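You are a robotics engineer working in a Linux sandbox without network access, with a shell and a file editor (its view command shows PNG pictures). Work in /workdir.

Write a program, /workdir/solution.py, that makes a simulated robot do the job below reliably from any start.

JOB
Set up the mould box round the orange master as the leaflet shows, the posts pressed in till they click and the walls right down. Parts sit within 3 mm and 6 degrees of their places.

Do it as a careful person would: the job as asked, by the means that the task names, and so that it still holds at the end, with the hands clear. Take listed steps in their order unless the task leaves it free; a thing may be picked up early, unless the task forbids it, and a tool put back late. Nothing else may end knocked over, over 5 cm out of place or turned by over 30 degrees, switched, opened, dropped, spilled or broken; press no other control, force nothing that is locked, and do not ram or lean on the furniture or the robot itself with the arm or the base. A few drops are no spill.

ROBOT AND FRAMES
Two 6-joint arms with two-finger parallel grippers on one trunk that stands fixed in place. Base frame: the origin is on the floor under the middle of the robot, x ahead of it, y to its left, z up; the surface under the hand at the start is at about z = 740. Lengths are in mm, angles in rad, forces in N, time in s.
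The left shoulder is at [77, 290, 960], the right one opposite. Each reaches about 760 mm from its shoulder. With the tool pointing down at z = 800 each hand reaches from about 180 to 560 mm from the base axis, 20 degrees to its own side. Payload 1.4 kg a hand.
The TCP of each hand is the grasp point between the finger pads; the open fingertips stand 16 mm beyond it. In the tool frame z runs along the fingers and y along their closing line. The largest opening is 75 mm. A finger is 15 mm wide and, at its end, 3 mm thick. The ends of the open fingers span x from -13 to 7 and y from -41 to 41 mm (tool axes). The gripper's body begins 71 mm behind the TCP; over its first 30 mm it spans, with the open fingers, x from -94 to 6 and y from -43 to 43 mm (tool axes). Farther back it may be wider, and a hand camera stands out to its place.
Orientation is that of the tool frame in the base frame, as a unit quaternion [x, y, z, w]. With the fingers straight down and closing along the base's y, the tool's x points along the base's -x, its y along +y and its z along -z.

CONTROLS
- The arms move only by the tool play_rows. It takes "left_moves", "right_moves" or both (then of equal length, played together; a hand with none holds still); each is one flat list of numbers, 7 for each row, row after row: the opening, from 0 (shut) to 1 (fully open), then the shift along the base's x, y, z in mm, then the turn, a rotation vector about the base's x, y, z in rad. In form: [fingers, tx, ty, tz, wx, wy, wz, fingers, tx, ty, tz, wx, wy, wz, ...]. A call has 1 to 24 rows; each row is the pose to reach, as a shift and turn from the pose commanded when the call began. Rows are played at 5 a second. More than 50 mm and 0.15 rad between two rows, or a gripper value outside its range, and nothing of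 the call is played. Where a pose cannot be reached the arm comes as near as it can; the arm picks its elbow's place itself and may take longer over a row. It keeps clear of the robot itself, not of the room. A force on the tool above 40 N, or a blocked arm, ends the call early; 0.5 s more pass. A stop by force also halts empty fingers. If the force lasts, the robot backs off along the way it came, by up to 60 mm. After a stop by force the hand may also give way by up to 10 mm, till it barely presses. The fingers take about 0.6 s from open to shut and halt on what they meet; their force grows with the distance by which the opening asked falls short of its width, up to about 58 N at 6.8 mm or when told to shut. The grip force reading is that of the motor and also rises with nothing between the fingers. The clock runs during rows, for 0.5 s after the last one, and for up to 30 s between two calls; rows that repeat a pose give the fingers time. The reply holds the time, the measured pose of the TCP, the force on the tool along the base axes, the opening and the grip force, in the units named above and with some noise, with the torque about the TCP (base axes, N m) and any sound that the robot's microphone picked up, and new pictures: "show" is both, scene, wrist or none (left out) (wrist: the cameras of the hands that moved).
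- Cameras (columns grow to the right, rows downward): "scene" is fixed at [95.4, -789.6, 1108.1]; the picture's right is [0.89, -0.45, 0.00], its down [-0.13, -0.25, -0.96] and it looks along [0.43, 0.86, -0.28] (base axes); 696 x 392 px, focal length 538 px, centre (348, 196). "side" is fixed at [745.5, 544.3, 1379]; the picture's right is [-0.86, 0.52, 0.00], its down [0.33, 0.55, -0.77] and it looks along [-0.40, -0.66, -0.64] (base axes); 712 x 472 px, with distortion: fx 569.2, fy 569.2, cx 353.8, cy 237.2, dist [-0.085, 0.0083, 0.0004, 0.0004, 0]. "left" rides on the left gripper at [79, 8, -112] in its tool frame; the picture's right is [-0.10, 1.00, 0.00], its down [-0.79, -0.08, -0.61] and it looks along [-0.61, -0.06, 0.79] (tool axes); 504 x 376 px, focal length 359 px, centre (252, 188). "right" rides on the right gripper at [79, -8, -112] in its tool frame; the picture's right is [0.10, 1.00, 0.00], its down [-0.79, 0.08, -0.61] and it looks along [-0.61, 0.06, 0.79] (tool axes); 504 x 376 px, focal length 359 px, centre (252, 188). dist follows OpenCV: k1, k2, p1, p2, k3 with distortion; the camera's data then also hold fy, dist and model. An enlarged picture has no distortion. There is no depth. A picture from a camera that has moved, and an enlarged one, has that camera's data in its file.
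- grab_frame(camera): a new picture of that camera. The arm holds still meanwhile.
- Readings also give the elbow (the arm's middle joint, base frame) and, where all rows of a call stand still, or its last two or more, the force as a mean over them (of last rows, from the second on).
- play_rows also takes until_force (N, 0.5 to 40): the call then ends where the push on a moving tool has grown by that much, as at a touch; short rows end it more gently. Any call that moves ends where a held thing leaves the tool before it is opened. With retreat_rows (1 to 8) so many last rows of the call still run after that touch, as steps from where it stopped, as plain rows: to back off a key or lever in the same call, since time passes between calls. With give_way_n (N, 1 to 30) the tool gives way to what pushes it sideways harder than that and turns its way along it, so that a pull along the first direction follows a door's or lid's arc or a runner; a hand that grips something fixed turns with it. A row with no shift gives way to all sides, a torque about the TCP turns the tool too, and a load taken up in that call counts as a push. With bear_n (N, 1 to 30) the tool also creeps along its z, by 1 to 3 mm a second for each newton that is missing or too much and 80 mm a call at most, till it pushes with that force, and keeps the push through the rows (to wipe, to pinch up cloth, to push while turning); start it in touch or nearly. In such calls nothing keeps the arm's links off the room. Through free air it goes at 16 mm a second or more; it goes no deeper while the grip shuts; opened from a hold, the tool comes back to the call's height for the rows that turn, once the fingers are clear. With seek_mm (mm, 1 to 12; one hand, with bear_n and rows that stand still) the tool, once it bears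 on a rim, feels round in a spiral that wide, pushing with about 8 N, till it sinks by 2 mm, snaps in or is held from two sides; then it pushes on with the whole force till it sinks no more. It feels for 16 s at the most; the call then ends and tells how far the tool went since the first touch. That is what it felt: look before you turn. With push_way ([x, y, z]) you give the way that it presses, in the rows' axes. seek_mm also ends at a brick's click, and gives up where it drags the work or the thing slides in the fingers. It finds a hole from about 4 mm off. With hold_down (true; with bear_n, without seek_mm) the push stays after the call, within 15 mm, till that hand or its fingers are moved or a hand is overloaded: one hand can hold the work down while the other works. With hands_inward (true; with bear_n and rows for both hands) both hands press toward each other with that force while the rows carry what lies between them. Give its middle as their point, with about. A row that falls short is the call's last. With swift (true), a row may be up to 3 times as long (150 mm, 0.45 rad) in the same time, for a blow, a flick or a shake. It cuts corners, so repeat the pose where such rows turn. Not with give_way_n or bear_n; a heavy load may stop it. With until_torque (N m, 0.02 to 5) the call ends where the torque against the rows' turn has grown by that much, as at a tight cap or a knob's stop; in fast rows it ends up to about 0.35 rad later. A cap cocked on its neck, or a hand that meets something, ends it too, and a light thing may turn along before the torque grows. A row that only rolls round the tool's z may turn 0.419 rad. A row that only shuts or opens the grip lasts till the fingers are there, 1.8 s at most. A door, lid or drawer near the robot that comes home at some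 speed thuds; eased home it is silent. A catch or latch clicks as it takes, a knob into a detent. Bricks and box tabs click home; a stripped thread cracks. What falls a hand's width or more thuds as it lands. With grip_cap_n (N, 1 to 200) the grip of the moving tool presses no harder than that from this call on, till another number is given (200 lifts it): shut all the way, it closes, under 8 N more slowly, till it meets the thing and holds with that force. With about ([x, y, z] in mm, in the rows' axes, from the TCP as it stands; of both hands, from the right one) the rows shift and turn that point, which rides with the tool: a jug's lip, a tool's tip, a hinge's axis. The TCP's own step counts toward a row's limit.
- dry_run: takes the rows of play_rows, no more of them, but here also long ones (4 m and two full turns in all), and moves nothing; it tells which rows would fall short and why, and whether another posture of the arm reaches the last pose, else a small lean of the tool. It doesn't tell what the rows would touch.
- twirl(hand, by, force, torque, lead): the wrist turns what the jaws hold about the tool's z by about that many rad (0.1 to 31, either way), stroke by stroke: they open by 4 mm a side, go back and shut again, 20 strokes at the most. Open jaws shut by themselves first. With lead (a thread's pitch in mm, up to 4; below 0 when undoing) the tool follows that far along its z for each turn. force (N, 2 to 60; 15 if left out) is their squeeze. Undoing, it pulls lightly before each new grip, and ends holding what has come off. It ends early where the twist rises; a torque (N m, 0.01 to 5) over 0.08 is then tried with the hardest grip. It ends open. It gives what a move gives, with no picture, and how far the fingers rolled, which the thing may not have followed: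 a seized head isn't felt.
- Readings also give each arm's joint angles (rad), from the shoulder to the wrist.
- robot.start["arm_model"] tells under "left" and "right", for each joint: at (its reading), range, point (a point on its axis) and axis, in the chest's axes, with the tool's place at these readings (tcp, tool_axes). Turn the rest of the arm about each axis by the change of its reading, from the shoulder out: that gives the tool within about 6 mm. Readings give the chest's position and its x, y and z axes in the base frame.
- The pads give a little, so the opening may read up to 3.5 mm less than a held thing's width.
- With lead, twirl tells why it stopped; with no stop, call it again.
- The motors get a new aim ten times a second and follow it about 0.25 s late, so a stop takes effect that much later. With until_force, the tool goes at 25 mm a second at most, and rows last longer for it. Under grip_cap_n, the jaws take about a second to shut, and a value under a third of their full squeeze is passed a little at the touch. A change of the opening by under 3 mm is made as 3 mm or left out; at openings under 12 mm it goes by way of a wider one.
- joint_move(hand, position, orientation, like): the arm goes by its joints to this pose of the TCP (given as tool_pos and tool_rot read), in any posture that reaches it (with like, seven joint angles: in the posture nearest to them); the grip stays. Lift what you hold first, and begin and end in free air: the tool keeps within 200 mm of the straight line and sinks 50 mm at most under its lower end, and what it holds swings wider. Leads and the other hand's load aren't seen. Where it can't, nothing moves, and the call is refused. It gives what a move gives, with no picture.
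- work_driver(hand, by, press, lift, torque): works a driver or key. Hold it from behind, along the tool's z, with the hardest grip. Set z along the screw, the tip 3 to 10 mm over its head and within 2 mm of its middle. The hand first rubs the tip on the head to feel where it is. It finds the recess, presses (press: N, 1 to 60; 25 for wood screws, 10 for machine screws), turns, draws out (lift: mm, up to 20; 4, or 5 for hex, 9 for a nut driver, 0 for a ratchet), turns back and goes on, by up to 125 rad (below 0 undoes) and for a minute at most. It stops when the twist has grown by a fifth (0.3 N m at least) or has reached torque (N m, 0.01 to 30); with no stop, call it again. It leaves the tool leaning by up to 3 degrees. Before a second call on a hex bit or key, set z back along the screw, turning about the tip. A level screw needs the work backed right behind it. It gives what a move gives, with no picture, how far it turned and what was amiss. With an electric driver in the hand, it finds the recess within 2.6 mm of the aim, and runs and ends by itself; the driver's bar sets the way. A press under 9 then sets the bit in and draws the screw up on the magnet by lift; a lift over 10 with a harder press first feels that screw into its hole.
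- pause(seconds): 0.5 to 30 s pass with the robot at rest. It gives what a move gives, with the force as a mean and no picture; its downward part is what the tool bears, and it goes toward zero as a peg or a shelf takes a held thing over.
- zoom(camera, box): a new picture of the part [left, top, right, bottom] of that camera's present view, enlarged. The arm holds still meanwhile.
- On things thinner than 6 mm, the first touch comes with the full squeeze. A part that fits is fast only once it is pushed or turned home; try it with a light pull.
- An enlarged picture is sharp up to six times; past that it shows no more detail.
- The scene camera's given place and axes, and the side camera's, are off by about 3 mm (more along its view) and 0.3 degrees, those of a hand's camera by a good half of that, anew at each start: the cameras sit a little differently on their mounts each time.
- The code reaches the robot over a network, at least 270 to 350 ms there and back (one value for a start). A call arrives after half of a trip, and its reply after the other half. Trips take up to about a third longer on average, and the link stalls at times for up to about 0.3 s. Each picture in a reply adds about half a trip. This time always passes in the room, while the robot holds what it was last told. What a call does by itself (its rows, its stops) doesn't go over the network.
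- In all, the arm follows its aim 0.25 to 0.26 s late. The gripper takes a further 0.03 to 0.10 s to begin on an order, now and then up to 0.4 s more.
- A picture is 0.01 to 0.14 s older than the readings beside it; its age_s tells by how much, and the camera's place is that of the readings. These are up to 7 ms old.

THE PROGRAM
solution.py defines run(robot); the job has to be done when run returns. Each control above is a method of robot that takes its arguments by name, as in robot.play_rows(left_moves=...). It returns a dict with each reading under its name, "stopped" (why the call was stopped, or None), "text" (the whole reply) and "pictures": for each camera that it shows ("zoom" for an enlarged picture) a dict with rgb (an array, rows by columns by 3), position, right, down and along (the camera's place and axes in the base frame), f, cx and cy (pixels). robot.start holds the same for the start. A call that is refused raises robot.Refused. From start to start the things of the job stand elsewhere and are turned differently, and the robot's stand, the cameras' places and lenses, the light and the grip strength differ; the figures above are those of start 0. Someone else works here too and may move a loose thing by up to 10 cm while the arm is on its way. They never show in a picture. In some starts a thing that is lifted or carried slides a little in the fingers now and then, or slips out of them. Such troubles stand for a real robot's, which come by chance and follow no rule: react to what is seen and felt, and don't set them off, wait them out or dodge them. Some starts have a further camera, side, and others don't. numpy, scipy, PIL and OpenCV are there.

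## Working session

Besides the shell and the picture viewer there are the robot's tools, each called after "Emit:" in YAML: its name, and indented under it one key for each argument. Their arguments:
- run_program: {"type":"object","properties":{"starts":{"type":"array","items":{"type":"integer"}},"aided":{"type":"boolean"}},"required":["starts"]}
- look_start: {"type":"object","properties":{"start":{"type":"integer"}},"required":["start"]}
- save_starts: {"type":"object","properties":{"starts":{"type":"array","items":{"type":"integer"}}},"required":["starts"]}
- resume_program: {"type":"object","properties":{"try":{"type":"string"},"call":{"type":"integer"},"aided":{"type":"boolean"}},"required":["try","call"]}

Start 0 reads:
time: 0.0
left_tool_pos: [311.3, 117.8, 959.0]
left_tool_rot: [0.003, 1.0, -0.004, 0.001]
left_wrist_force: [-0.2, 0.5, 1.0]
left_wrist_torque: [0.03, -0.01, -0.01]
left_gripper_width: 75.0
left_finger_force: 0.1
left_joint angles: [0.552, 0.284, 0.0, 1.583, 1.269, 1.566, 0.545]
left_elbow: [140.1, 251.2, 1213.0]
right_tool_pos: [348.5, -184.9, 958.0]
right_tool_rot: [0.0, 1.0, 0.004, 0.002]
right_wrist_force: [-1.4, -1.1, -0.4]
right_wrist_torque: [0.02, 0.01, 0.0]
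right_gripper_width: 75.0
right_finger_force: 0.1
right_joint angles: [0.33, 0.302, 0.0, 1.562, 1.272, 1.566, 0.33]
right_elbow: [153.1, -267.9, 1211.8]
chest position: [-0.0, 0.0, 959.9]
chest axes: [[1.0, 0.0, 0.0], [0.0, 1.0, 0.0], [0.0, 0.0, 1.0]]
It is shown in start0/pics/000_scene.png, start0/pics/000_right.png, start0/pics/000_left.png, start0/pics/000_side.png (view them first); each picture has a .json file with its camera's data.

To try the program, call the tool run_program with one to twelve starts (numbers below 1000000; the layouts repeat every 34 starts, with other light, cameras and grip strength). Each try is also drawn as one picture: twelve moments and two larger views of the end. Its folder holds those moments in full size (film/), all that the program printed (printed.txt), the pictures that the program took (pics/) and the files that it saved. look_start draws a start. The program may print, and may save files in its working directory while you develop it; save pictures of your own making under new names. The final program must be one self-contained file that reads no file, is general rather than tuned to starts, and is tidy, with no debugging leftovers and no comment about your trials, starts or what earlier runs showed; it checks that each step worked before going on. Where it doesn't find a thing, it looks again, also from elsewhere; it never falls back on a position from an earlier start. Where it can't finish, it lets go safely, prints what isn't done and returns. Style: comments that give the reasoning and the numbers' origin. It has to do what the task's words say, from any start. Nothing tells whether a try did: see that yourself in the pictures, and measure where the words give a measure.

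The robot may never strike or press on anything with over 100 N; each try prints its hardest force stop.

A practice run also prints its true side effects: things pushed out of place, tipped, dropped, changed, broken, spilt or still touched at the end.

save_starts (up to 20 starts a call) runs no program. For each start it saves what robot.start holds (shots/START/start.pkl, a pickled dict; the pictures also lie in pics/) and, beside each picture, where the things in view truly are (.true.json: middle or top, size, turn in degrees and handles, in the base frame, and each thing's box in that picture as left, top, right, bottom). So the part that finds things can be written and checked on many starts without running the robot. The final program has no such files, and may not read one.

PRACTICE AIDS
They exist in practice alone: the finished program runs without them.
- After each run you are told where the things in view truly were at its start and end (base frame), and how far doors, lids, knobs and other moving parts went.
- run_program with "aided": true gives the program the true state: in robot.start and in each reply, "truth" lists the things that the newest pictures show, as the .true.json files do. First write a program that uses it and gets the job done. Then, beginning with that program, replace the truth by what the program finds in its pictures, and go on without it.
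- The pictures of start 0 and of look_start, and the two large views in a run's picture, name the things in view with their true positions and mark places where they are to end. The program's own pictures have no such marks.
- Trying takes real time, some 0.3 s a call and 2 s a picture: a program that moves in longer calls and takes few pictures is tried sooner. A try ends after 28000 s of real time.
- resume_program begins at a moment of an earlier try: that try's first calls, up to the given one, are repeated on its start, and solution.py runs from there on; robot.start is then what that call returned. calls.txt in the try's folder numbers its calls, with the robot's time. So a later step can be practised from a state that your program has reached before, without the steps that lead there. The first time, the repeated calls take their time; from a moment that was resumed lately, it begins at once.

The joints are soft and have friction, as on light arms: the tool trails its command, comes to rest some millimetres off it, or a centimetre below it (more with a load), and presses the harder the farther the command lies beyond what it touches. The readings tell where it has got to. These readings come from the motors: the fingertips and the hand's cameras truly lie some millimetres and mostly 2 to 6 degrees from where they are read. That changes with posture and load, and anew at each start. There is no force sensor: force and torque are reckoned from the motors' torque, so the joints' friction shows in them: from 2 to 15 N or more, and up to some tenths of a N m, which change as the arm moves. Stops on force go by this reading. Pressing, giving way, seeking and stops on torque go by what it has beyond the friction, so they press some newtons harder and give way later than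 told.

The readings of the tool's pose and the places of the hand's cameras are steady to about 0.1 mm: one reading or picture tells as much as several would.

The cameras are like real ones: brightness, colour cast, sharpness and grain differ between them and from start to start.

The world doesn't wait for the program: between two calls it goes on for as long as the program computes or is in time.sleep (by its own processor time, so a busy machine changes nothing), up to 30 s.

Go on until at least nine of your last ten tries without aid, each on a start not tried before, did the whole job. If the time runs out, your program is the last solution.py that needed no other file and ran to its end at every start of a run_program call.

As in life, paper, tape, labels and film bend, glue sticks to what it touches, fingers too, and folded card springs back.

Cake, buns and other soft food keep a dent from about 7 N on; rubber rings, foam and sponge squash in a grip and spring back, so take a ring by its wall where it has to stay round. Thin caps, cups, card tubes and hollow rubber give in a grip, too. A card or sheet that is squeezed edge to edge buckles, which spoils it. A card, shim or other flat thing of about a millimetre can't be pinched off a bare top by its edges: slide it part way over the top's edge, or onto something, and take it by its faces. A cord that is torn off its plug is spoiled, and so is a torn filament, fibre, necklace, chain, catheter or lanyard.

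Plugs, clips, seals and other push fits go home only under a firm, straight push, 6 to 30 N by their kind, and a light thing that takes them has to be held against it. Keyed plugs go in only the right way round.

```bash
cd /workdir; ls -laR . | head -50; nproc; free -g; python3 -c "import numpy, scipy, cv2, PIL, sys; print(sys.version, numpy.__version__, scipy.__version__, cv2.__version__)"
```

```text
.:
total 16
drwxr-xr-x  4 agent agent 4096 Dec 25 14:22 .
drwxr-xr-x 22 root  root  4096 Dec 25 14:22 ..
drwxr-xr-x  2 agent agent 4096 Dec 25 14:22 pics
drwxr-xr-x  3 agent agent 4096 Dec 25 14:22 start0

./pics:
total 8
drwxr-xr-x 2 agent agent 4096 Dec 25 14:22 .
drwxr-xr-x 4 agent agent 4096 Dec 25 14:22 ..

./start0:
total 12
drwxr-xr-x 3 agent agent 4096 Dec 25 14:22 .
drwxr-xr-x 4 agent agent 4096 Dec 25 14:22 ..
drwxr-xr-x 2 agent agent 4096 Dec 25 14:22 pics

./start0/pics:
total 1532
drwxr-xr-x 2 agent agent   4096 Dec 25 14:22 .
drwxr-xr-x 3 agent agent   4096 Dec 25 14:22 ..
-rw-r--r-- 1 agent agent    198 Jan  1  1970 000_left.json
-rw-r--r-- 1 agent agent 318262 Jan  1  1970 000_left.png
-rw-r--r-- 1 agent agent    195 Jan  1  1970 000_right.json
-rw-r--r-- 1 agent agent 276050 Jan  1  1970 000_right.png
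-rw-r--r-- 1 agent agent    195 Jan  1  1970 000_scene.json
-rw-r--r-- 1 agent agent 433098 Jan  1  1970 000_scene.png
-rw-r--r-- 1 agent agent    270 Jan  1  1970 000_side.json
-rw-r--r-- 1 agent agent 509254 Jan  1  1970 000_side.png
2
               total        used        free      shared  buff/cache   available
Mem:               3           0           3           0           0           3
Swap:              0           0           0
3.13.15 (main, Aug  5 2026, 12:25:43) [GCC 15.3.0] 2.3.5 1.16.1 4.12.0
```

View /workdir/start0/pics/000_scene.png

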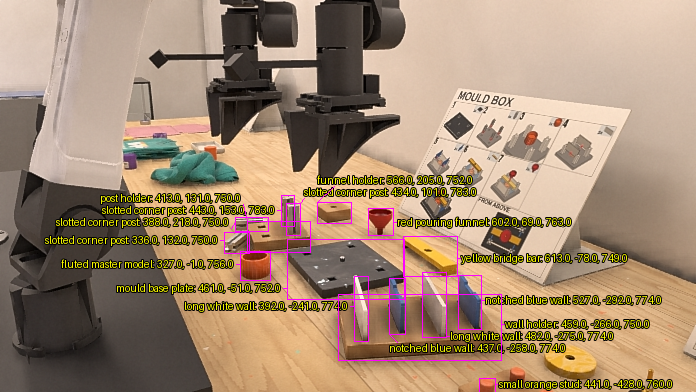

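View /workdir/start0/pics/000_side.png

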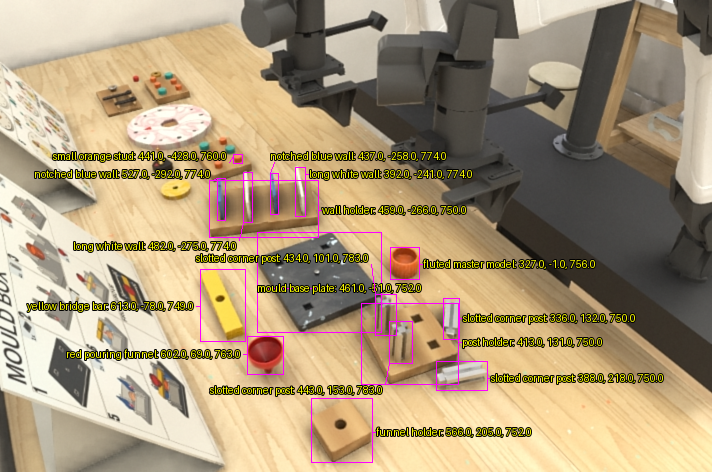

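View /workdir/start0/pics/000_left.png

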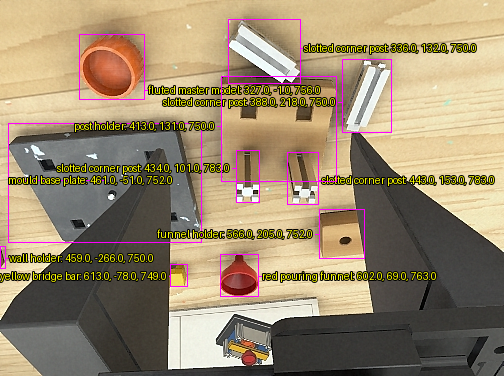

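View /workdir/start0/pics/000_right.png

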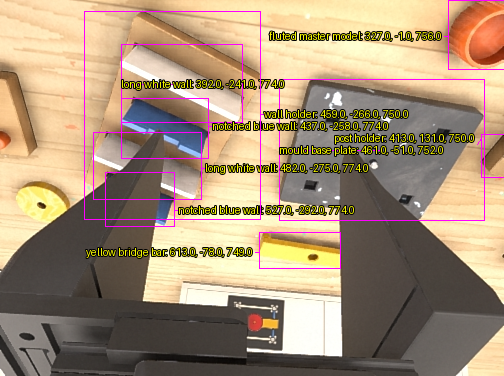

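Emit:
save_starts:
  starts: [0,1,2,3,4,5,6,7,8,9,10,11,12,13,14,15,16,17,18,19]

```text
shots/0: start.pkl, pics/000_scene.true.json, pics/000_right.true.json, pics/000_left.true.json, pics/000_side.true.json
shots/1: start.pkl, pics/000_scene.true.json, pics/000_right.true.json, pics/000_left.true.json, pics/000_side.true.json
shots/2: start.pkl, pics/000_scene.true.json, pics/000_right.true.json, pics/000_left.true.json, pics/000_side.true.json
shots/3: start.pkl, pics/000_scene.true.json, pics/000_right.true.json, pics/000_left.true.json, pics/000_side.true.json
shots/4: start.pkl, pics/000_scene.true.json, pics/000_right.true.json, pics/000_left.true.json, pics/000_side.true.json
shots/5: start.pkl, pics/000_scene.true.json, pics/000_right.true.json, pics/000_left.true.json, pics/000_side.true.json
shots/6: start.pkl, pics/000_scene.true.json, pics/000_right.true.json, pics/000_left.true.json, pics/000_side.true.json
shots/7: start.pkl, pics/000_scene.true.json, pics/000_right.true.json, pics/000_left.true.json, pics/000_side.true.json
shots/8: start.pkl, pics/000_scene.true.json, pics/000_right.true.json, pics/000_left.true.json, pics/000_side.true.json
shots/9: start.pkl, pics/000_scene.true.json, pics/000_right.true.json, pics/000_left.true.json, pics/000_side.true.json
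shots/10: start.pkl, pics/000_scene.true.json, pics/000_right.true.json, pics/000_left.true.json, pics/000_side.true.json
shots/11: start.pkl, pics/000_scene.true.json, pics/000_right.true.json, pics/000_left.true.json, pics/000_side.true.json
shots/12: start.pkl, pics/000_scene.true.json, pics/000_right.true.json, pics/000_left.true.json, pics/000_side.true.json
shots/13: start.pkl, pics/000_scene.true.json, pics/000_right.true.json, pics/000_left.true.json, pics/000_side.true.json
shots/14: start.pkl, pics/000_scene.true.json, pics/000_right.true.json, pics/000_left.true.json, pics/000_side.true.json
shots/15: start.pkl, pics/000_scene.true.json, pics/000_right.true.json, pics/000_left.true.json, pics/000_side.true.json
shots/16: start.pkl, pics/000_scene.true.json, pics/000_right.true.json, pics/000_left.true.json, pics/000_side.true.json
shots/17: start.pkl, pics/000_scene.true.json, pics/000_right.true.json, pics/000_left.true.json, pics/000_side.true.json
shots/18: start.pkl, pics/000_scene.true.json, pics/000_right.true.json, pics/000_left.true.json, pics/000_side.true.json
shots/19: start.pkl, pics/000_scene.true.json, pics/000_right.true.json, pics/000_left.true.json, pics/000_side.true.json
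```

```bash
cd /workdir; cat start0/pics/*.json; ls -R shots | head -40
```

```text
{"position": [231.7, 125.5, 1071.4], "right": [0.1017, 0.9948, -0.0089], "down": [0.7857, -0.0749, 0.6141], "along": [0.6102, -0.0695, -0.7892], "f": 358.9, "cx": 252.0, "cy": 188.0, "age_s": 0.096}{"position": [269.2, -194.5, 1070.0], "right": [-0.0991, 0.995, 0.0064], "down": [0.7847, 0.0742, 0.6155], "along": [0.612, 0.0661, -0.7881], "f": 358.9, "cx": 252.0, "cy": 188.0, "age_s": 0.101}{"position": [95.4, -789.6, 1108.1], "right": [0.8923, -0.4515, 0.0], "down": [-0.1287, -0.2543, -0.9585], "along": [0.4327, 0.8553, -0.285], "f": 538.5, "cx": 348.0, "cy": 196.0, "age_s": 0.109}{"position": [745.5, 544.3, 1379.0], "right": [-0.856, 0.517, 0.0], "down": [0.3317, 0.5491, -0.7671], "along": [-0.3966, -0.6566, -0.6415], "f": 569.2, "cx": 353.8, "cy": 237.2, "fy": 569.2, "dist": [-0.085, 0.0083, 0.0004, 0.0004, 0], "model": "radial", "age_s": 0.09}shots:
0
1
10
11
12
13
14
15
16
17
18
19
2
3
4
5
6
7
8
9

shots/0:
pics
start.pkl

shots/0/pics:
000_left.json
000_left.png
000_left.true.json
000_right.json
000_right.png
000_right.true.json
000_scene.json
000_scene.png
000_scene.true.json
000_side.json
000_side.png
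000_side.true.json
```

```bash
cd /workdir; cat shots/0/pics/000_scene.true.json; echo; cat shots/0/pics/000_left.true.json; python3 -c "
import pickle
s=pickle.load(open('shots/0/start.pkl','rb'))
for k,v in s.items():
    if k=='pictures':
        for c,p in v.items(): print(c,{a:(b.shape if a=='rgb' else b) for a,b in p.items()})
    else: print(k,v)
"
```

```text
{"time_s": 0.0, "things": [{"name": "mould base plate", "centre": [461.0, -51.0, 752.0], "size": [170.0, 140.0, 24.0], "yaw": -92.0, "tilt": 0, "foot_top_z": [740.0, 764.0], "box": [287, 239, 404, 299]}, {"name": "fluted master model", "centre": [327.0, -1.0, 756.0], "size": [47.0, 47.0, 32.0], "yaw": 113.0, "tilt": 0, "foot_top_z": [740.0, 772.0], "box": [240, 251, 270, 280]}, {"name": "long white wall", "centre": [392.0, -241.0, 774.0], "size": [99.0, 5.0, 52.0], "yaw": -111.0, "tilt": 0, "foot_top_z": [748.0, 800.0], "box": [354, 276, 368, 341]}, {"name": "notched blue wall", "centre": [437.0, -258.0, 774.0], "size": [73.0, 5.0, 52.0], "yaw": -111.0, "tilt": 0, "foot_top_z": [748.0, 800.0], "box": [389, 278, 405, 334]}, {"name": "long white wall", "centre": [482.0, -275.0, 774.0], "size": [99.0, 5.0, 52.0], "yaw": -111.0, "tilt": 0, "foot_top_z": [748.0, 800.0], "box": [422, 272, 446, 337]}, {"name": "notched blue wall", "centre": [527.0, -292.0, 774.0], "size": [73.0, 5.0, 52.0], "yaw": -111.0, "tilt": 0, "foot_top_z": [748.0, 800.0], "box": [458, 275, 481, 329]}, {"name": "yellow bridge bar", "centre": [613.0, -78.0, 749.0], "size": [138.0, 26.0, 18.0], "yaw": -94.0, "tilt": 0, "foot_top_z": [740.0, 758.0], "box": [403, 236, 457, 276]}, {"name": "red pouring funnel", "centre": [602.0, 69.0, 763.0], "size": [48.0, 48.0, 46.0], "yaw": 129.0, "tilt": 0, "foot_top_z": [740.0, 786.0], "box": [368, 208, 393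, 235]}, {"name": "slotted corner post", "centre": [388.0, 218.0, 750.0], "size": [20.0, 20.0, 65.0], "yaw": -18.0, "tilt": 90, "foot_top_z": [740.0, 760.0], "box": [235, 217, 268, 231]}, {"name": "slotted corner post", "centre": [336.0, 132.0, 750.0], "size": [20.0, 20.0, 65.0], "yaw": 48.0, "tilt": 90, "foot_top_z": [740.0, 760.0], "box": [224, 232, 249, 253]}, {"name": "slotted corner post", "centre": [443.0, 153.0, 783.0], "size": [20.0, 20.0, 65.0], "yaw": -100.0, "tilt": 0, "foot_top_z": [751.0, 816.0], "box": [281, 195, 294, 226]}, {"name": "slotted corner post", "centre": [434.0, 101.0, 783.0], "size": [20.0, 20.0, 65.0], "yaw": -100.0, "tilt": 0, "foot_top_z": [751.0, 816.0], "box": [286, 203, 300, 235]}, {"name": "post holder", "centre": [413.0, 131.0, 750.0], "size": [104.0, 104.0, 20.0], "yaw": -100.0, "tilt": 0, "foot_top_z": [740.0, 760.0], "box": [247, 221, 310, 252]}, {"name": "wall holder", "centre": [459.0, -266.0, 750.0], "size": [116.0, 192.0, 20.0], "yaw": -111.0, "tilt": 0, "foot_top_z": [740.0, 760.0], "box": [338, 294, 501, 360]}, {"name": "small orange stud", "centre": [441.0, -428.0, 760.0], "size": [16.0, 16.0, 20.0], "yaw": -90.0, "tilt": 0, "foot_top_z": [750.0, 770.0], "box": [479, 378, 495, 392]}, {"name": "funnel holder", "centre": [566.0, 205.0, 752.0], "size": [56.0, 56.0, 24.0], "yaw": -90.0, "tilt": 0, "foot_top_z": [740.0, 764.0], "box": [317, 202, 351, 223]}]}
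{"time_s": 0.0, "things": [{"name": "mould base plate", "centre": [461.0, -51.0, 752.0], "size": [170.0, 140.0, 24.0], "yaw": -92.0, "tilt": 0, "foot_top_z": [740.0, 764.0], "box": [8, 123, 201, 242]}, {"name": "fluted master model", "centre": [327.0, -1.0, 756.0], "size": [47.0, 47.0, 32.0], "yaw": 113.0, "tilt": 0, "foot_top_z": [740.0, 772.0], "box": [79, 34, 144, 99]}, {"name": "long white wall", "centre": [392.0, -241.0, 774.0], "size": [99.0, 5.0, 52.0], "yaw": -111.0, "tilt": 0, "foot_top_z": [748.0, 800.0]}, {"name": "notched blue wall", "centre": [437.0, -258.0, 774.0], "size": [73.0, 5.0, 52.0], "yaw": -111.0, "tilt": 0, "foot_top_z": [748.0, 800.0]}, {"name": "long white wall", "centre": [482.0, -275.0, 774.0], "size": [99.0, 5.0, 52.0], "yaw": -111.0, "tilt": 0, "foot_top_z": [748.0, 800.0]}, {"name": "notched blue wall", "centre": [527.0, -292.0, 774.0], "size": [73.0, 5.0, 52.0], "yaw": -111.0, "tilt": 0, "foot_top_z": [748.0, 800.0]}, {"name": "yellow bridge bar", "centre": [613.0, -78.0, 749.0], "size": [138.0, 26.0, 18.0], "yaw": -94.0, "tilt": 0, "foot_top_z": [740.0, 758.0], "box": [170, 264, 187, 286]}, {"name": "red pouring funnel", "centre": [602.0, 69.0, 763.0], "size": [48.0, 48.0, 46.0], "yaw": 129.0, "tilt": 0, "foot_top_z": [740.0, 786.0], "box": [220, 254, 258, 296]}, {"name": "slotted corner post", "centre": [388.0, 218.0, 750.0], "size": [20.0, 20.0, 65.0], "yaw": -18.0, "tilt": 90, "foot_top_z": [740.0, 760.0], "box": [342, 59, 391, 132]}, {"name": "slotted corner post", "centre": [336.0, 132.0, 750.0], "size": [20.0, 20.0, 65.0], "yaw": 48.0, "tilt": 90, "foot_top_z": [740.0, 760.0], "box": [228, 19, 300, 83]}, {"name": "slotted corner post", "centre": [443.0, 153.0, 783.0], "size": [20.0, 20.0, 65.0], "yaw": -100.0, "tilt": 0, "foot_top_z":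 [751.0, 816.0], "box": [287, 152, 318, 204]}, {"name": "slotted corner post", "centre": [434.0, 101.0, 783.0], "size": [20.0, 20.0, 65.0], "yaw": -100.0, "tilt": 0, "foot_top_z": [751.0, 816.0], "box": [236, 150, 259, 202]}, {"name": "post holder", "centre": [413.0, 131.0, 750.0], "size": [104.0, 104.0, 20.0], "yaw": -100.0, "tilt": 0, "foot_top_z": [740.0, 760.0], "box": [221, 76, 336, 181]}, {"name": "wall holder", "centre": [459.0, -266.0, 750.0], "size": [116.0, 192.0, 20.0], "yaw": -111.0, "tilt": 0, "foot_top_z": [740.0, 760.0], "box": [0, 246, 5, 268]}, {"name": "small orange stud", "centre": [441.0, -428.0, 760.0], "size": [16.0, 16.0, 20.0], "yaw": -90.0, "tilt": 0, "foot_top_z": [750.0, 770.0]}, {"name": "funnel holder", "centre": [566.0, 205.0, 752.0], "size": [56.0, 56.0, 24.0], "yaw": -90.0, "tilt": 0, "foot_top_z": [740.0, 764.0], "box": [319, 209, 364, 258]}]}stopped None
text time: 0.0
left_tool_pos: [311.3, 117.8, 959.0]
left_tool_rot: [0.003, 1.0, -0.004, 0.001]
left_wrist_force: [-0.2, 0.5, 1.0]
left_wrist_torque: [0.03, -0.01, -0.01]
left_gripper_width: 75.0
left_finger_force: 0.1
left_joint angles: [0.552, 0.284, 0.0, 1.583, 1.269, 1.566, 0.545]
left_elbow: [140.1, 251.2, 1213.0]
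right_tool_pos: [348.5, -184.9, 958.0]
right_tool_rot: [0.0, 1.0, 0.004, 0.002]
right_wrist_force: [-1.4, -1.1, -0.4]
right_wrist_torque: [0.02, 0.01, 0.0]
right_gripper_width: 75.0
right_finger_force: 0.1
right_joint angles: [0.33, 0.302, 0.0, 1.562, 1.272, 1.566, 0.33]
right_elbow: [153.1, -267.9, 1211.8]
chest position: [-0.0, 0.0, 959.9]
chest axes: [[1.0, 0.0, 0.0], [0.0, 1.0, 0.0], [0.0, 0.0, 1.0]]
time 0.0
left_tool_pos [311.3, 117.8, 959.0]
left_tool_rot [0.003, 1.0, -0.004, 0.001]
left_wrist_force [-0.2, 0.5, 1.0]
left_wrist_torque [0.03, -0.01, -0.01]
left_gripper_width 75.0
left_finger_force 0.1
left_joint angles [0.552, 0.284, 0.0, 1.583, 1.269, 1.566, 0.545]
left_elbow [140.1, 251.2, 1213.0]
right_tool_pos [348.5, -184.9, 958.0]
right_tool_rot [0.0, 1.0, 0.004, 0.002]
right_wrist_force [-1.4, -1.1, -0.4]
right_wrist_torque [0.02, 0.01, 0.0]
right_gripper_width 75.0
right_finger_force 0.1
right_joint angles [0.33, 0.302, 0.0, 1.562, 1.272, 1.566, 0.33]
right_elbow [153.1, -267.9, 1211.8]
chest position [-0.0, 0.0, 959.9]
chest axes [[1.0, 0.0, 0.0], [0.0, 1.0, 0.0], [0.0, 0.0, 1.0]]
scene {'position': array([  95.4, -789.6, 1108.1]), 'right': array([ 0.8923, -0.4515,  0.    ]), 'down': array([-0.1287, -0.2543, -0.9585]), 'along': array([ 0.4327,  0.8553, -0.285 ]), 'f': 538.5, 'cx': 348.0, 'cy': 196.0, 'age_s': 0.109, 'rgb': (392, 696, 3)}
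right {'position': array([ 269.2, -194.5, 1070. ]), 'right': array([-0.0991,  0.995 ,  0.0064]), 'down': array([0.7847, 0.0742, 0.6155]), 'along': array([ 0.612 ,  0.0661, -0.7881]), 'f': 358.9, 'cx': 252.0, 'cy': 188.0, 'age_s': 0.101, 'rgb': (376, 504, 3)}
left {'position': array([ 231.7,  125.5, 1071.4]), 'right': array([ 0.1017,  0.9948, -0.0089]), 'down': array([ 0.7857, -0.0749,  0.6141]), 'along': array([ 0.6102, -0.0695, -0.7892]), 'f': 358.9, 'cx': 252.0, 'cy': 188.0, 'age_s': 0.096, 'rgb': (376, 504, 3)}
side {'position': array([ 745.5,  544.3, 1379. ]), 'right': array([-0.856,  0.517,  0.   ]), 'down': array([ 0.3317,  0.5491, -0.7671]), 'along': array([-0.3966, -0.6566, -0.6415]), 'f': 569.2, 'cx': 353.8, 'cy': 237.2, 'fy': 569.2, 'dist': array([-0.085 ,  0.0083,  0.0004,  0.0004,  0.    ]), 'model': 'radial', 'age_s': 0.09, 'rgb': (472, 712, 3)}
arm_model {'left': {'at': [0.55065, 0.28379, 0.0, 1.58371, 1.26798, 1.56469, 0.54542], 'range': [[-2.58309, 3.01942], [-1.53589, 2.05949], [0.0, 0.0], [0.03491, 3.05433], [-1.53589, 1.53589], [0.03491, 3.10669], [-2.05949, 2.05949]], 'point': [[60.0, 300.0, -40.9], [77.0, 289.5, 0.0], [77.0, 289.5, 0.0], [140.0, 250.8, 253.4], [354.6, 119.1, 239.2], [388.7, 98.2, 165.4], [355.1, 118.6, 129.9]], 'axis': [[0.0, 0.0, -1.0], [0.5232, 0.8522, 0.0], [0.0, 0.0, 0.0], [0.5232, 0.8522, 0.0], [0.5232, 0.8522, 0.0], [0.8522, -0.5232, 0.006], [-0.0019, 0.0083, 1.0]], 'slides': [False, False, False, False, False, False, False], 'tcp': [311.4, 117.7, -1.2], 'tool_axes': [[-1.0, 0.0053, -0.002], [0.0053, 1.0, -0.0083], [0.0019, -0.0083, -1.0]]}, 'right': {'at': [0.33022, 0.30194, 0.0, 1.5619, 1.27182, 1.56486, 0.32934], 'range': [[-2.58309, 3.01942], [-1.53589, 2.05949], [0.0, 0.0], [0.03491, 3.05433], [-1.53589, 1.53589], [0.03491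, 3.10669], [-2.05949, 2.05949]], 'point': [[60.0, -300.0, -40.9], [78.9, -293.5, 0.0], [78.9, -293.5, 0.0], [153.2, -268.0, 252.1], [391.5, -186.4, 238.7], [429.2, -173.5, 165.0], [392.0, -186.0, 129.4]], 'axis': [[0.0, 0.0, 1.0], [-0.3242, 0.946, 0.0], [0.0, 0.0, 0.0], [-0.3242, 0.946, 0.0], [-0.3242, 0.946, 0.0], [-0.946, -0.3242, -0.006], [0.0037, 0.0076, -1.0]], 'slides': [False, False, False, False, False, False, False], 'tcp': [348.5, -185.0, -1.7], 'tool_axes': [[-1.0, -0.0008, -0.0037], [-0.0008, 1.0, 0.0076], [0.0037, 0.0076, -1.0]]}}
```

Emit:
save_starts:
  starts: [20,21,22,23,24,25,26,27,28,29,30,31,32,33]

```text
shots/20: start.pkl, pics/000_scene.true.json, pics/000_right.true.json, pics/000_left.true.json, pics/000_side.true.json
shots/21: start.pkl, pics/000_scene.true.json, pics/000_right.true.json, pics/000_left.true.json, pics/000_side.true.json
shots/22: start.pkl, pics/000_scene.true.json, pics/000_right.true.json, pics/000_left.true.json, pics/000_side.true.json
shots/23: start.pkl, pics/000_scene.true.json, pics/000_right.true.json, pics/000_left.true.json, pics/000_side.true.json
shots/24: start.pkl, pics/000_scene.true.json, pics/000_right.true.json, pics/000_left.true.json, pics/000_side.true.json
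shots/25: start.pkl, pics/000_scene.true.json, pics/000_right.true.json, pics/000_left.true.json, pics/000_side.true.json
shots/26: start.pkl, pics/000_scene.true.json, pics/000_right.true.json, pics/000_left.true.json, pics/000_side.true.json
shots/27: start.pkl, pics/000_scene.true.json, pics/000_right.true.json, pics/000_left.true.json, pics/000_side.true.json
shots/28: start.pkl, pics/000_scene.true.json, pics/000_right.true.json, pics/000_left.true.json, pics/000_side.true.json
shots/29: start.pkl, pics/000_scene.true.json, pics/000_right.true.json, pics/000_left.true.json, pics/000_side.true.json
shots/30: start.pkl, pics/000_scene.true.json, pics/000_right.true.json, pics/000_left.true.json, pics/000_side.true.json
shots/31: start.pkl, pics/000_scene.true.json, pics/000_right.true.json, pics/000_left.true.json, pics/000_side.true.json
shots/32: start.pkl, pics/000_scene.true.json, pics/000_right.true.json, pics/000_left.true.json, pics/000_side.true.json
shots/33: start.pkl, pics/000_scene.true.json, pics/000_right.true.json, pics/000_left.true.json, pics/000_side.true.json
```

```bash
cd /workdir; cat > solution.py <<'E'
def run(robot):
    for box in ([440,80,640,200],[420,140,600,260],[445,88,545,165],[500,95,630,185],[420,150,530,240],[460,190,560,270],[280,225,410,305],[330,260,510,365],[215,185,320,260]):
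        r=robot.zoom(camera="scene",box=box)
        print(r["text"])
        print({k:(v.shape if k=='rgb' else v) for k,v in r["pictures"]["zoom"].items()})
    for cam,box in (("left",[215,0,400,140]),("left",[215,130,335,220]),("left",[0,110,210,250]),("left",[60,20,170,110]),("right",[80,10,270,230]),("right",[170,280,340,370]),("side",[240,220,400,340]),("side",[190,255,300,380]),("side",[200,160,330,250])):
        r=robot.zoom(camera=cam,box=box)
        print({k:(v.shape if k=='rgb' else v) for k,v in r["pictures"]["zoom"].items()})
E
python3 - <<'E'
import json,glob
for s in range(34):
    T={}
    seen=set()
    out=[]
    for f in sorted(glob.glob(f'shots/{s}/pics/*.true.json')):
        for t in json.load(open(f))['things']:
            k=(t['name'],tuple(t['centre']))
            if k in seen: continue
            seen.add(k); out.append(t)
    print('== start',s, len(glob.glob(f'shots/{s}/pics/*.true.json')))
    for t in sorted(out,key=lambda t:t['name']):
        if s<6: print('  ',t['name'],t['centre'],t['size'],t['yaw'],t['tilt'],t['foot_top_z'])
E
```

```text
== start 0 4
   fluted master model [327.0, -1.0, 756.0] [47.0, 47.0, 32.0] 113.0 0 [740.0, 772.0]
   funnel holder [566.0, 205.0, 752.0] [56.0, 56.0, 24.0] -90.0 0 [740.0, 764.0]
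   long white wall [392.0, -241.0, 774.0] [99.0, 5.0, 52.0] -111.0 0 [748.0, 800.0]
   long white wall [482.0, -275.0, 774.0] [99.0, 5.0, 52.0] -111.0 0 [748.0, 800.0]
   mould base plate [461.0, -51.0, 752.0] [170.0, 140.0, 24.0] -92.0 0 [740.0, 764.0]
   notched blue wall [437.0, -258.0, 774.0] [73.0, 5.0, 52.0] -111.0 0 [748.0, 800.0]
   notched blue wall [527.0, -292.0, 774.0] [73.0, 5.0, 52.0] -111.0 0 [748.0, 800.0]
   post holder [413.0, 131.0, 750.0] [104.0, 104.0, 20.0] -100.0 0 [740.0, 760.0]
   red pouring funnel [602.0, 69.0, 763.0] [48.0, 48.0, 46.0] 129.0 0 [740.0, 786.0]
   slotted corner post [388.0, 218.0, 750.0] [20.0, 20.0, 65.0] -18.0 90 [740.0, 760.0]
   slotted corner post [336.0, 132.0, 750.0] [20.0, 20.0, 65.0] 48.0 90 [740.0, 760.0]
   slotted corner post [443.0, 153.0, 783.0] [20.0, 20.0, 65.0] -100.0 0 [751.0, 816.0]
   slotted corner post [434.0, 101.0, 783.0] [20.0, 20.0, 65.0] -100.0 0 [751.0, 816.0]
   small orange stud [441.0, -428.0, 760.0] [16.0, 16.0, 20.0] -90.0 0 [750.0, 770.0]
   wall holder [459.0, -266.0, 750.0] [116.0, 192.0, 20.0] -111.0 0 [740.0, 760.0]
   yellow bridge bar [613.0, -78.0, 749.0] [138.0, 26.0, 18.0] -94.0 0 [740.0, 758.0]
== start 1 4
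   fluted master model [564.0, 156.0, 756.0] [47.0, 47.0, 32.0] 128.0 0 [740.0, 772.0]
   long white wall [448.0, -191.0, 774.0] [99.0, 5.0, 52.0] -114.0 0 [748.0, 800.0]
   long white wall [536.0, -230.0, 774.0] [99.0, 5.0, 52.0] -114.0 0 [748.0, 800.0]
   mould base plate [397.0, -4.0, 752.0] [170.0, 140.0, 24.0] 161.0 0 [740.0, 764.0]
   notched blue wall [492.0, -210.0, 774.0] [73.0, 5.0, 52.0] -114.0 0 [748.0, 800.0]
   notched blue wall [580.0, -249.0, 774.0] [73.0, 5.0, 52.0] -114.0 0 [748.0, 800.0]
   post holder [452.0, 190.0, 750.0] [104.0, 104.0, 20.0] -90.0 0 [740.0, 760.0]
   red pouring funnel [677.0, 235.0, 763.0] [48.0, 48.0, 46.0] 45.0 0 [740.0, 786.0]
   slotted corner post [366.0, 222.0, 750.0] [20.0, 20.0, 65.0] 125.0 90 [740.0, 760.0]
   slotted corner post [360.0, 163.0, 750.0] [20.0, 20.0, 65.0] 147.0 90 [740.0, 760.0]
   slotted corner post [479.0, 270.0, 750.0] [20.0, 20.0, 65.0] 139.0 90 [740.0, 760.0]
   slotted corner post [478.0, 164.0, 783.0] [20.0, 20.0, 65.0] -90.0 0 [751.0, 816.0]
   small orange stud [441.0, -378.0, 760.0] [16.0, 16.0, 20.0] -90.0 0 [750.0, 770.0]
   small orange stud [483.0, -378.0, 760.0] [16.0, 16.0, 20.0] -90.0 0 [750.0, 770.0]
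   wall holder [514.0, -220.0, 750.0] [116.0, 192.0, 20.0] -114.0 0 [740.0, 760.0]
   yellow bridge bar [585.0, -41.0, 749.0] [138.0, 26.0, 18.0] -76.0 0 [740.0, 758.0]
== start 2 4
   fluted master model [481.0, 328.0, 756.0] [47.0, 47.0, 32.0] 88.0 0 [740.0, 772.0]
   large teal stud [441.0, -420.0, 760.0] [21.0, 21.0, 20.0] -90.0 0 [750.0, 770.0]
   long white wall [474.0, -179.0, 774.0] [99.0, 5.0, 52.0] -91.0 0 [748.0, 800.0]
   long white wall [570.0, -181.0, 774.0] [99.0, 5.0, 52.0] -91.0 0 [748.0, 800.0]
   mould base plate [454.0, 16.0, 752.0] [170.0, 140.0, 24.0] -99.0 0 [740.0, 764.0]
   notched blue wall [522.0, -180.0, 774.0] [73.0, 5.0, 52.0] -91.0 0 [748.0, 800.0]
   notched blue wall [618.0, -182.0, 774.0] [73.0, 5.0, 52.0] -91.0 0 [748.0, 800.0]
   red pouring funnel [627.0, 333.0, 763.0] [48.0, 48.0, 46.0] 174.0 0 [740.0, 786.0]
   slotted corner post [326.0, 202.0, 750.0] [20.0, 20.0, 65.0] 104.0 90 [740.0, 760.0]
   slotted corner post [381.0, 168.0, 750.0] [20.0, 20.0, 65.0] 88.0 90 [740.0, 760.0]
   slotted corner post [488.0, 230.0, 783.0] [20.0, 20.0, 65.0] -90.0 0 [751.0, 816.0]
   slotted corner post [488.0, 178.0, 783.0] [20.0, 20.0, 65.0] -90.0 0 [751.0, 816.0]
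   small orange stud [441.0, -462.0, 760.0] [16.0, 16.0, 20.0] -90.0 0 [750.0, 770.0]
   small orange stud [441.0, -378.0, 760.0] [16.0, 16.0, 20.0] -90.0 0 [750.0, 770.0]
   stud holder [462.0, -420.0, 749.0] [126.0, 84.0, 18.0] -90.0 0 [740.0, 758.0]
   yellow bridge bar [634.0, 117.0, 749.0] [138.0, 26.0, 18.0] -139.0 0 [740.0, 758.0]
== start 3 4
   fluted master model [687.0, 232.0, 756.0] [47.0, 47.0, 32.0] -91.0 0 [740.0, 772.0]
   long white wall [441.0, -177.0, 774.0] [99.0, 5.0, 52.0] -92.0 0 [748.0, 800.0]
   long white wall [537.0, -180.0, 774.0] [99.0, 5.0, 52.0] -92.0 0 [748.0, 800.0]
   mould base plate [402.0, 6.0, 752.0] [170.0, 140.0, 24.0] -36.0 0 [740.0, 764.0]
   notched blue wall [489.0, -179.0, 774.0] [73.0, 5.0, 52.0] -92.0 0 [748.0, 800.0]
   notched blue wall [585.0, -181.0, 774.0] [73.0, 5.0, 52.0] -92.0 0 [748.0, 800.0]
   red pouring funnel [481.0, 398.0, 763.0] [48.0, 48.0, 46.0] 51.0 0 [740.0, 786.0]
   slotted corner post [393.0, 212.0, 750.0] [20.0, 20.0, 65.0] 130.0 90 [740.0, 760.0]
   slotted corner post [373.0, 163.0, 750.0] [20.0, 20.0, 65.0] -76.0 90 [740.0, 760.0]
   slotted corner post [490.0, 249.0, 783.0] [20.0, 20.0, 65.0] -76.0 0 [751.0, 816.0]
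   slotted corner post [502.0, 199.0, 783.0] [20.0, 20.0, 65.0] -76.0 0 [751.0, 816.0]
   small orange stud [491.0, -378.0, 760.0] [16.0, 16.0, 20.0] -90.0 0 [750.0, 770.0]
   small orange stud [533.0, -378.0, 760.0] [16.0, 16.0, 20.0] -90.0 0 [750.0, 770.0]Traceback (most recent call last):
  File "<stdin>", line 13, in <module>
KeyError: 'size'
```

Emit:
run_program:
  starts: [0]

```text
start 0: the program ran to its end; ended at 10 s after 18 calls; force stops 0; side effects: none; picture: runs/003_start0/film.png
truly, at the start (base frame, mm): mould base plate middle [461.0, -51.0, 752.0], turned -92.0 degrees; fluted master model middle [327.0, -1.0, 756.0], turned 113.0 degrees; long white wall middle [392.0, -241.0, 774.0], turned -111.0 degrees; notched blue wall middle [437.0, -258.0, 774.0], turned -111.0 degrees; long white wall middle [482.0, -275.0, 774.0], turned -111.0 degrees; notched blue wall middle [527.0, -292.0, 774.0], turned -111.0 degrees; yellow bridge bar middle [613.0, -78.0, 749.0], turned -94.0 degrees; red pouring funnel middle [602.0, 69.0, 763.0], turned 129.0 degrees; slotted corner post middle [388.0, 218.0, 750.0], turned -18.0 degrees; slotted corner post middle [336.0, 132.0, 750.0], turned 48.0 degrees; slotted corner post middle [443.0, 153.0, 783.0], turned -100.0 degrees; slotted corner post middle [434.0, 101.0, 783.0], turned -100.0 degrees; post holder middle [413.0, 131.0, 750.0], turned -100.0 degrees; wall holder middle [459.0, -266.0, 750.0], turned -111.0 degrees; small orange stud middle [441.0, -428.0, 760.0], turned -90.0 degrees; funnel holder middle [566.0, 205.0, 752.0], turned -90.0 degrees
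truly, at the end (base frame, mm): mould base plate middle [461.0, -51.0, 752.0], turned -92.0 degrees; fluted master model middle [327.0, -1.0, 756.0], turned 113.0 degrees; long white wall middle [392.0, -241.0, 774.0], turned -111.0 degrees; notched blue wall middle [437.0, -258.0, 774.0], turned -111.0 degrees; long white wall middle [482.0, -275.0, 774.0], turned -111.0 degrees; notched blue wall middle [527.0, -292.0, 774.0], turned -111.0 degrees; yellow bridge bar middle [613.0, -78.0, 749.0], turned -94.0 degrees; red pouring funnel middle [602.0, 69.0, 763.0], turned 129.0 degrees; slotted corner post middle [388.0, 218.0, 750.0], turned -18.0 degrees; slotted corner post middle [336.0, 132.0, 750.0], turned 48.0 degrees; slotted corner post middle [443.0, 153.0, 783.0], turned -100.0 degrees; slotted corner post middle [434.0, 101.0, 783.0], turned -100.0 degrees; post holder middle [413.0, 131.0, 750.0], turned -100.0 degrees; wall holder middle [459.0, -266.0, 750.0], turned -111.0 degrees; small orange stud middle [441.0, -428.0, 760.0], turned -90.0 degrees; funnel holder middle [566.0, 205.0, 752.0], turned -90.0 degrees
ht': array([ 0.8923, -0.4515,  0.    ]), 'down': array([-0.1287, -0.2543, -0.9585]), 'along': array([ 0.4327,  0.8553, -0.285 ]), 'f': 2814.6, 'cx': 768.7, 'cy': 57.5, 'age_s': 0.092, 'rgb': (392, 696, 3)}
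{'position': array([ 231.8,  125.5, 1071.4]), 'right': array([ 0.1014,  0.9948, -0.0091]), 'down': array([ 0.7857, -0.0745,  0.6141]), 'along': array([ 0.6102, -0.0695, -0.7891]), 'f': 963.8, 'cx': 102.9, 'cy': 504.9, 'age_s': 0.081, 'rgb': (376, 504, 3)}
{'position': array([ 231.8,  125.5, 1071.4]), 'right': array([ 0.1014,  0.9948, -0.0091]), 'down': array([ 0.7857, -0.0745,  0.6141]), 'along': array([ 0.6102, -0.0695, -0.7891]), 'f': 1499.2, 'cx': 155.9, 'cy': 242.3, 'age_s': 0.106, 'rgb': (376, 504, 3)}
{'position': array([ 231.8,  125.5, 1071.5]), 'right': array([ 0.1014,  0.9948, -0.0091]), 'down': array([ 0.7857, -0.0745,  0.6141]), 'along': array([ 0.6103, -0.0695, -0.7891]), 'f': 861.3, 'cx': 604.8, 'cy': 207.2, 'age_s': 0.104, 'rgb': (376, 504, 3)}
{'position': array([ 231.8,  125.5, 1071.5]), 'right': array([ 0.1014,  0.9948, -0.0091]), 'down': array([ 0.7857, -0.0745,  0.6141]), 'along': array([ 0.6103, -0.0695, -0.7891]), 'f': 1499.2, 'cx': 824.4, 'cy': 701.9, 'age_s': 0.112, 'rgb': (376, 504, 3)}
{'position': array([ 269.3, -194.6, 1070. ]), 'right': array([-0.0985,  0.9951,  0.0065]), 'down': array([0.7847, 0.0736, 0.6156]), 'along': array([ 0.6121,  0.0658, -0.7881]), 'f': 613.3, 'cx': 383.6, 'cy': 304.2, 'age_s': 0.082, 'rgb': (376, 504, 3)}
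{'position': array([ 269.3, -194.6, 1070. ]), 'right': array([-0.0985,  0.9951,  0.0065]), 'down': array([0.7847, 0.0736, 0.6156]), 'along': array([ 0.6121,  0.0658, -0.7881]), 'f': 1063.9, 'cx': 243.1, 'cy': -181.4, 'age_s': 0.09, 'rgb': (376, 504, 3)}
{'position': array([ 745.5,  544.3, 1379. ]), 'right': array([-0.856,  0.517,  0.   ]), 'down': array([ 0.3317,  0.5491, -0.7671]), 'along': array([-0.3966, -0.6566, -0.6415]), 'f': 2238.2, 'cx': 489.8, 'cy': 68.0, 'age_s': 0.098, 'rgb': (475, 712, 3)}
{'position': array([ 745.5,  544.3, 1379. ]), 'right': array([-0.856,  0.517,  0.   ]), 'down': array([ 0.3317,  0.5491, -0.7671]), 'along': array([-0.3966, -0.6566, -0.6415]), 'f': 2131.4, 'cx': 767.4, 'cy': -66.8, 'age_s': 0.079, 'rgb': (475, 712, 3)}
{'position': array([ 745.5,  544.3, 1379. ]), 'right': array([-0.856,  0.517,  0.   ]), 'down': array([ 0.3317,  0.5491, -0.7671]), 'along': array([-0.3966, -0.6566, -0.6415]), 'f': 2978.8, 'cx': 823.9, 'cy': 407.2, 'age_s': 0.084, 'rgb': (475, 712, 3)}
```

```bash
cd /workdir; ls -R runs/003_start0; cat runs/003_start0/calls.txt; head -30 runs/003_start0/printed.txt
```

```text
runs/003_start0:
calls.txt
film
film.png
pics
printed.txt
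solution.py

runs/003_start0/film:
00_0s.png
01_0s.png
02_0s.png
03_5s.png
04_5s.png
05_5s.png
06_5s.png
07_5s.png
08_5s.png
09_10s.png
10_10s.png
11_10s.png

runs/003_start0/pics:
000_left.json
000_left.png
000_right.json
000_right.png
000_scene.json
000_scene.png
000_side.json
000_side.png
001_zoom.json
001_zoom.png
002_zoom.json
002_zoom.png
003_zoom.json
003_zoom.png
004_zoom.json
004_zoom.png
005_zoom.json
005_zoom.png
006_zoom.json
006_zoom.png
007_zoom.json
007_zoom.png
008_zoom.json
008_zoom.png
009_zoom.json
009_zoom.png
010_zoom.json
010_zoom.png
012_zoom.json
012_zoom.png
013_zoom.json
013_zoom.png
014_zoom.json
014_zoom.png
015_zoom.json
015_zoom.png
016_zoom.json
016_zoom.png
017_zoom.json
017_zoom.png
018_zoom.json
018_zoom.png
019_zoom.json
019_zoom.png
1 0.2 s zoom
2 0.8 s zoom
3 1.4 s zoom
4 1.9 s zoom
5 2.5 s zoom
6 3.0 s zoom
7 3.6 s zoom
8 4.1 s zoom
9 4.7 s zoom
10 5.3 s zoom
11 5.9 s zoom
12 6.4 s zoom
13 6.9 s zoom
14 7.5 s zoom
15 8.0 s zoom
16 8.6 s zoom
17 9.1 s zoom
18 9.7 s zoom
3.27 times; it has an f, cx and cy of its own
{'position': array([  95.4, -789.6, 1108.1]), 'right': array([ 0.8923, -0.4515,  0.    ]), 'down': array([-0.1287, -0.2543, -0.9585]), 'along': array([ 0.4327,  0.8553, -0.285 ]), 'f': 1759.1, 'cx': -279.2, 'cy': 378.9, 'age_s': 0.106, 'rgb': (392, 696, 3)}
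3.27 times; it has an f, cx and cy of its own
{'position': array([  95.4, -789.6, 1108.1]), 'right': array([ 0.8923, -0.4515,  0.    ]), 'down': array([-0.1287, -0.2543, -0.9585]), 'along': array([ 0.4327,  0.8553, -0.285 ]), 'f': 1759.1, 'cx': -181.2, 'cy': 182.9, 'age_s': 0.108, 'rgb': (392, 696, 3)}
5.09 times; it has an f, cx and cy of its own
{'position': array([  95.4, -789.6, 1108.1]), 'right': array([ 0.8923, -0.4515,  0.    ]), 'down': array([-0.1287, -0.2543, -0.9585]), 'along': array([ 0.4327,  0.8553, -0.285 ]), 'f': 2741.5, 'cx': -400.4, 'cy': 549.8, 'age_s': 0.083, 'rgb': (392, 696, 3)}
4.36 times; it has an f, cx and cy of its own
{'position': array([  95.4, -789.6, 1108.1]), 'right': array([ 0.8923, -0.4515,  0.    ]), 'down': array([-0.1287, -0.2543, -0.9585]), 'along': array([ 0.4327,  0.8553, -0.285 ]), 'f': 2345.5, 'cx': -597.2, 'cy': 439.9, 'age_s': 0.077, 'rgb': (392, 696, 3)}
4.36 times; it has an f, cx and cy of its own
{'position': array([  95.4, -789.6, 1108.1]), 'right': array([ 0.8923, -0.4515,  0.    ]), 'down': array([-0.1287, -0.2543, -0.9585]), 'along': array([ 0.4327,  0.8553, -0.285 ]), 'f': 2345.5, 'cx': -205.2, 'cy': 200.4, 'age_s': 0.086, 'rgb': (392, 696, 3)}
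4.90 times; it has an f, cx and cy of its own
{'position': array([  95.4, -789.6, 1108.1]), 'right': array([ 0.8923, -0.4515,  0.    ]), 'down': array([-0.1287, -0.2543, -0.9585]), 'along': array([ 0.4327,  0.8553, -0.285 ]), 'f': 2638.7, 'cx': -445.8, 'cy': 29.4, 'age_s': 0.101, 'rgb': (392, 696, 3)}
4.90 times; it has an f, cx and cy of its own
{'position': array([  95.4, -789.6, 1108.1]), 'right': array([ 0.8923, -0.4515,  0.    ]), 'down': array([-0.1287, -0.2543, -0.9585]), 'along': array([ 0.4327,  0.8553, -0.285 ]), 'f': 2638.7, 'cx': 362.7, 'cy': -142.1, 'age_s': 0.109, 'rgb': (392, 696, 3)}
3.73 times; it has an f, cx and cy of its own
{'position': array([  95.4, -789.6, 1108.1]), 'right': array([ 0.8923, -0.4515,  0.    ]), 'down': array([-0.1287, -0.2543, -0.9585]), 'along': array([ 0.4327,  0.8553, -0.285 ]), 'f': 2010.4, 'cx': 79.2, 'cy': -238.9, 'age_s': 0.107, 'rgb': (392, 696, 3)}
5.23 times; it has an f, cx and cy of its own
{'position': array([  95.4, -789.6, 1108.1]), 'right': array([ 0.8923, -0.4515,  0.    ]), 'down': array([-0.1287, -0.2543, -0.9585]), 'along': array([ 0.4327,  0.8553, -0.285 ]), 'f': 2814.6, 'cx': 768.7, 'cy': 57.5, 'age_s': 0.092, 'rgb': (392, 696, 3)}
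{'position': array([ 231.8,  125.5, 1071.4]), 'right': array([ 0.1014,  0.9948, -0.0091]), 'down': array([ 0.7857, -0.0745,  0.6141]), 'along': array([ 0.6102, -0.0695, -0.7891]), 'f': 963.8, 'cx': 102.9, 'cy': 504.9, 'age_s': 0.081, 'rgb': (376, 504, 3)}
{'position': array([ 231.8,  125.5, 1071.4]), 'right': array([ 0.1014,  0.9948, -0.0091]), 'down': array([ 0.7857, -0.0745,  0.6141]), 'along': array([ 0.6102, -0.0695, -0.7891]), 'f': 1499.2, 'cx': 155.9, 'cy': 242.3, 'age_s': 0.106, 'rgb': (376, 504, 3)}
{'position': array([ 231.8,  125.5, 1071.5]), 'right': array([ 0.1014,  0.9948, -0.0091]), 'down': array([ 0.7857, -0.0745,  0.6141]), 'along': array([ 0.6103, -0.0695, -0.7891]), 'f': 861.3, 'cx': 604.8, 'cy': 207.2, 'age_s': 0.104, 'rgb': (376, 504, 3)}
{'position': array([ 231.8,  125.5, 1071.5]), 'right': array([ 0.1014,  0.9948, -0.0091]), 'down': array([ 0.7857, -0.0745,  0.6141]), 'along': array([ 0.6103, -0.0695, -0.7891]), 'f': 1499.2, 'cx': 824.4, 'cy': 701.9, 'age_s': 0.112, 'rgb': (376, 504, 3)}
{'position': array([ 269.3, -194.6, 1070. ]), 'right': array([-0.0985,  0.9951,  0.0065]), 'down': array([0.7847, 0.0736, 0.6156]), 'along': array([ 0.6121,  0.0658, -0.7881]), 'f': 613.3, 'cx': 383.6, 'cy': 304.2, 'age_s': 0.082, 'rgb': (376, 504, 3)}
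{'position': array([ 269.3, -194.6, 1070. ]), 'right': array([-0.0985,  0.9951,  0.0065]), 'down': array([0.7847, 0.0736, 0.6156]), 'along': array([ 0.6121,  0.0658, -0.7881]), 'f': 1063.9, 'cx': 243.1, 'cy': -181.4, 'age_s': 0.09, 'rgb': (376, 504, 3)}
{'position': array([ 745.5,  544.3, 1379. ]), 'right': array([-0.856,  0.517,  0.   ]), 'down': array([ 0.3317,  0.5491, -0.7671]), 'along': array([-0.3966, -0.6566, -0.6415]), 'f': 2238.2, 'cx': 489.8, 'cy': 68.0, 'age_s': 0.098, 'rgb': (475, 712, 3)}
{'position': array([ 745.5,  544.3, 1379. ]), 'right': array([-0.856,  0.517,  0.   ]), 'down': array([ 0.3317,  0.5491, -0.7671]), 'along': array([-0.3966, -0.6566, -0.6415]), 'f': 2131.4, 'cx': 767.4, 'cy': -66.8, 'age_s': 0.079, 'rgb': (475, 712, 3)}
{'position': array([ 745.5,  544.3, 1379. ]), 'right': array([-0.856,  0.517,  0.   ]), 'down': array([ 0.3317,  0.5491, -0.7671]), 'along': array([-0.3966, -0.6566, -0.6415]), 'f': 2978.8, 'cx': 823.9, 'cy': 407.2, 'age_s': 0.084, 'rgb': (475, 712, 3)}
```

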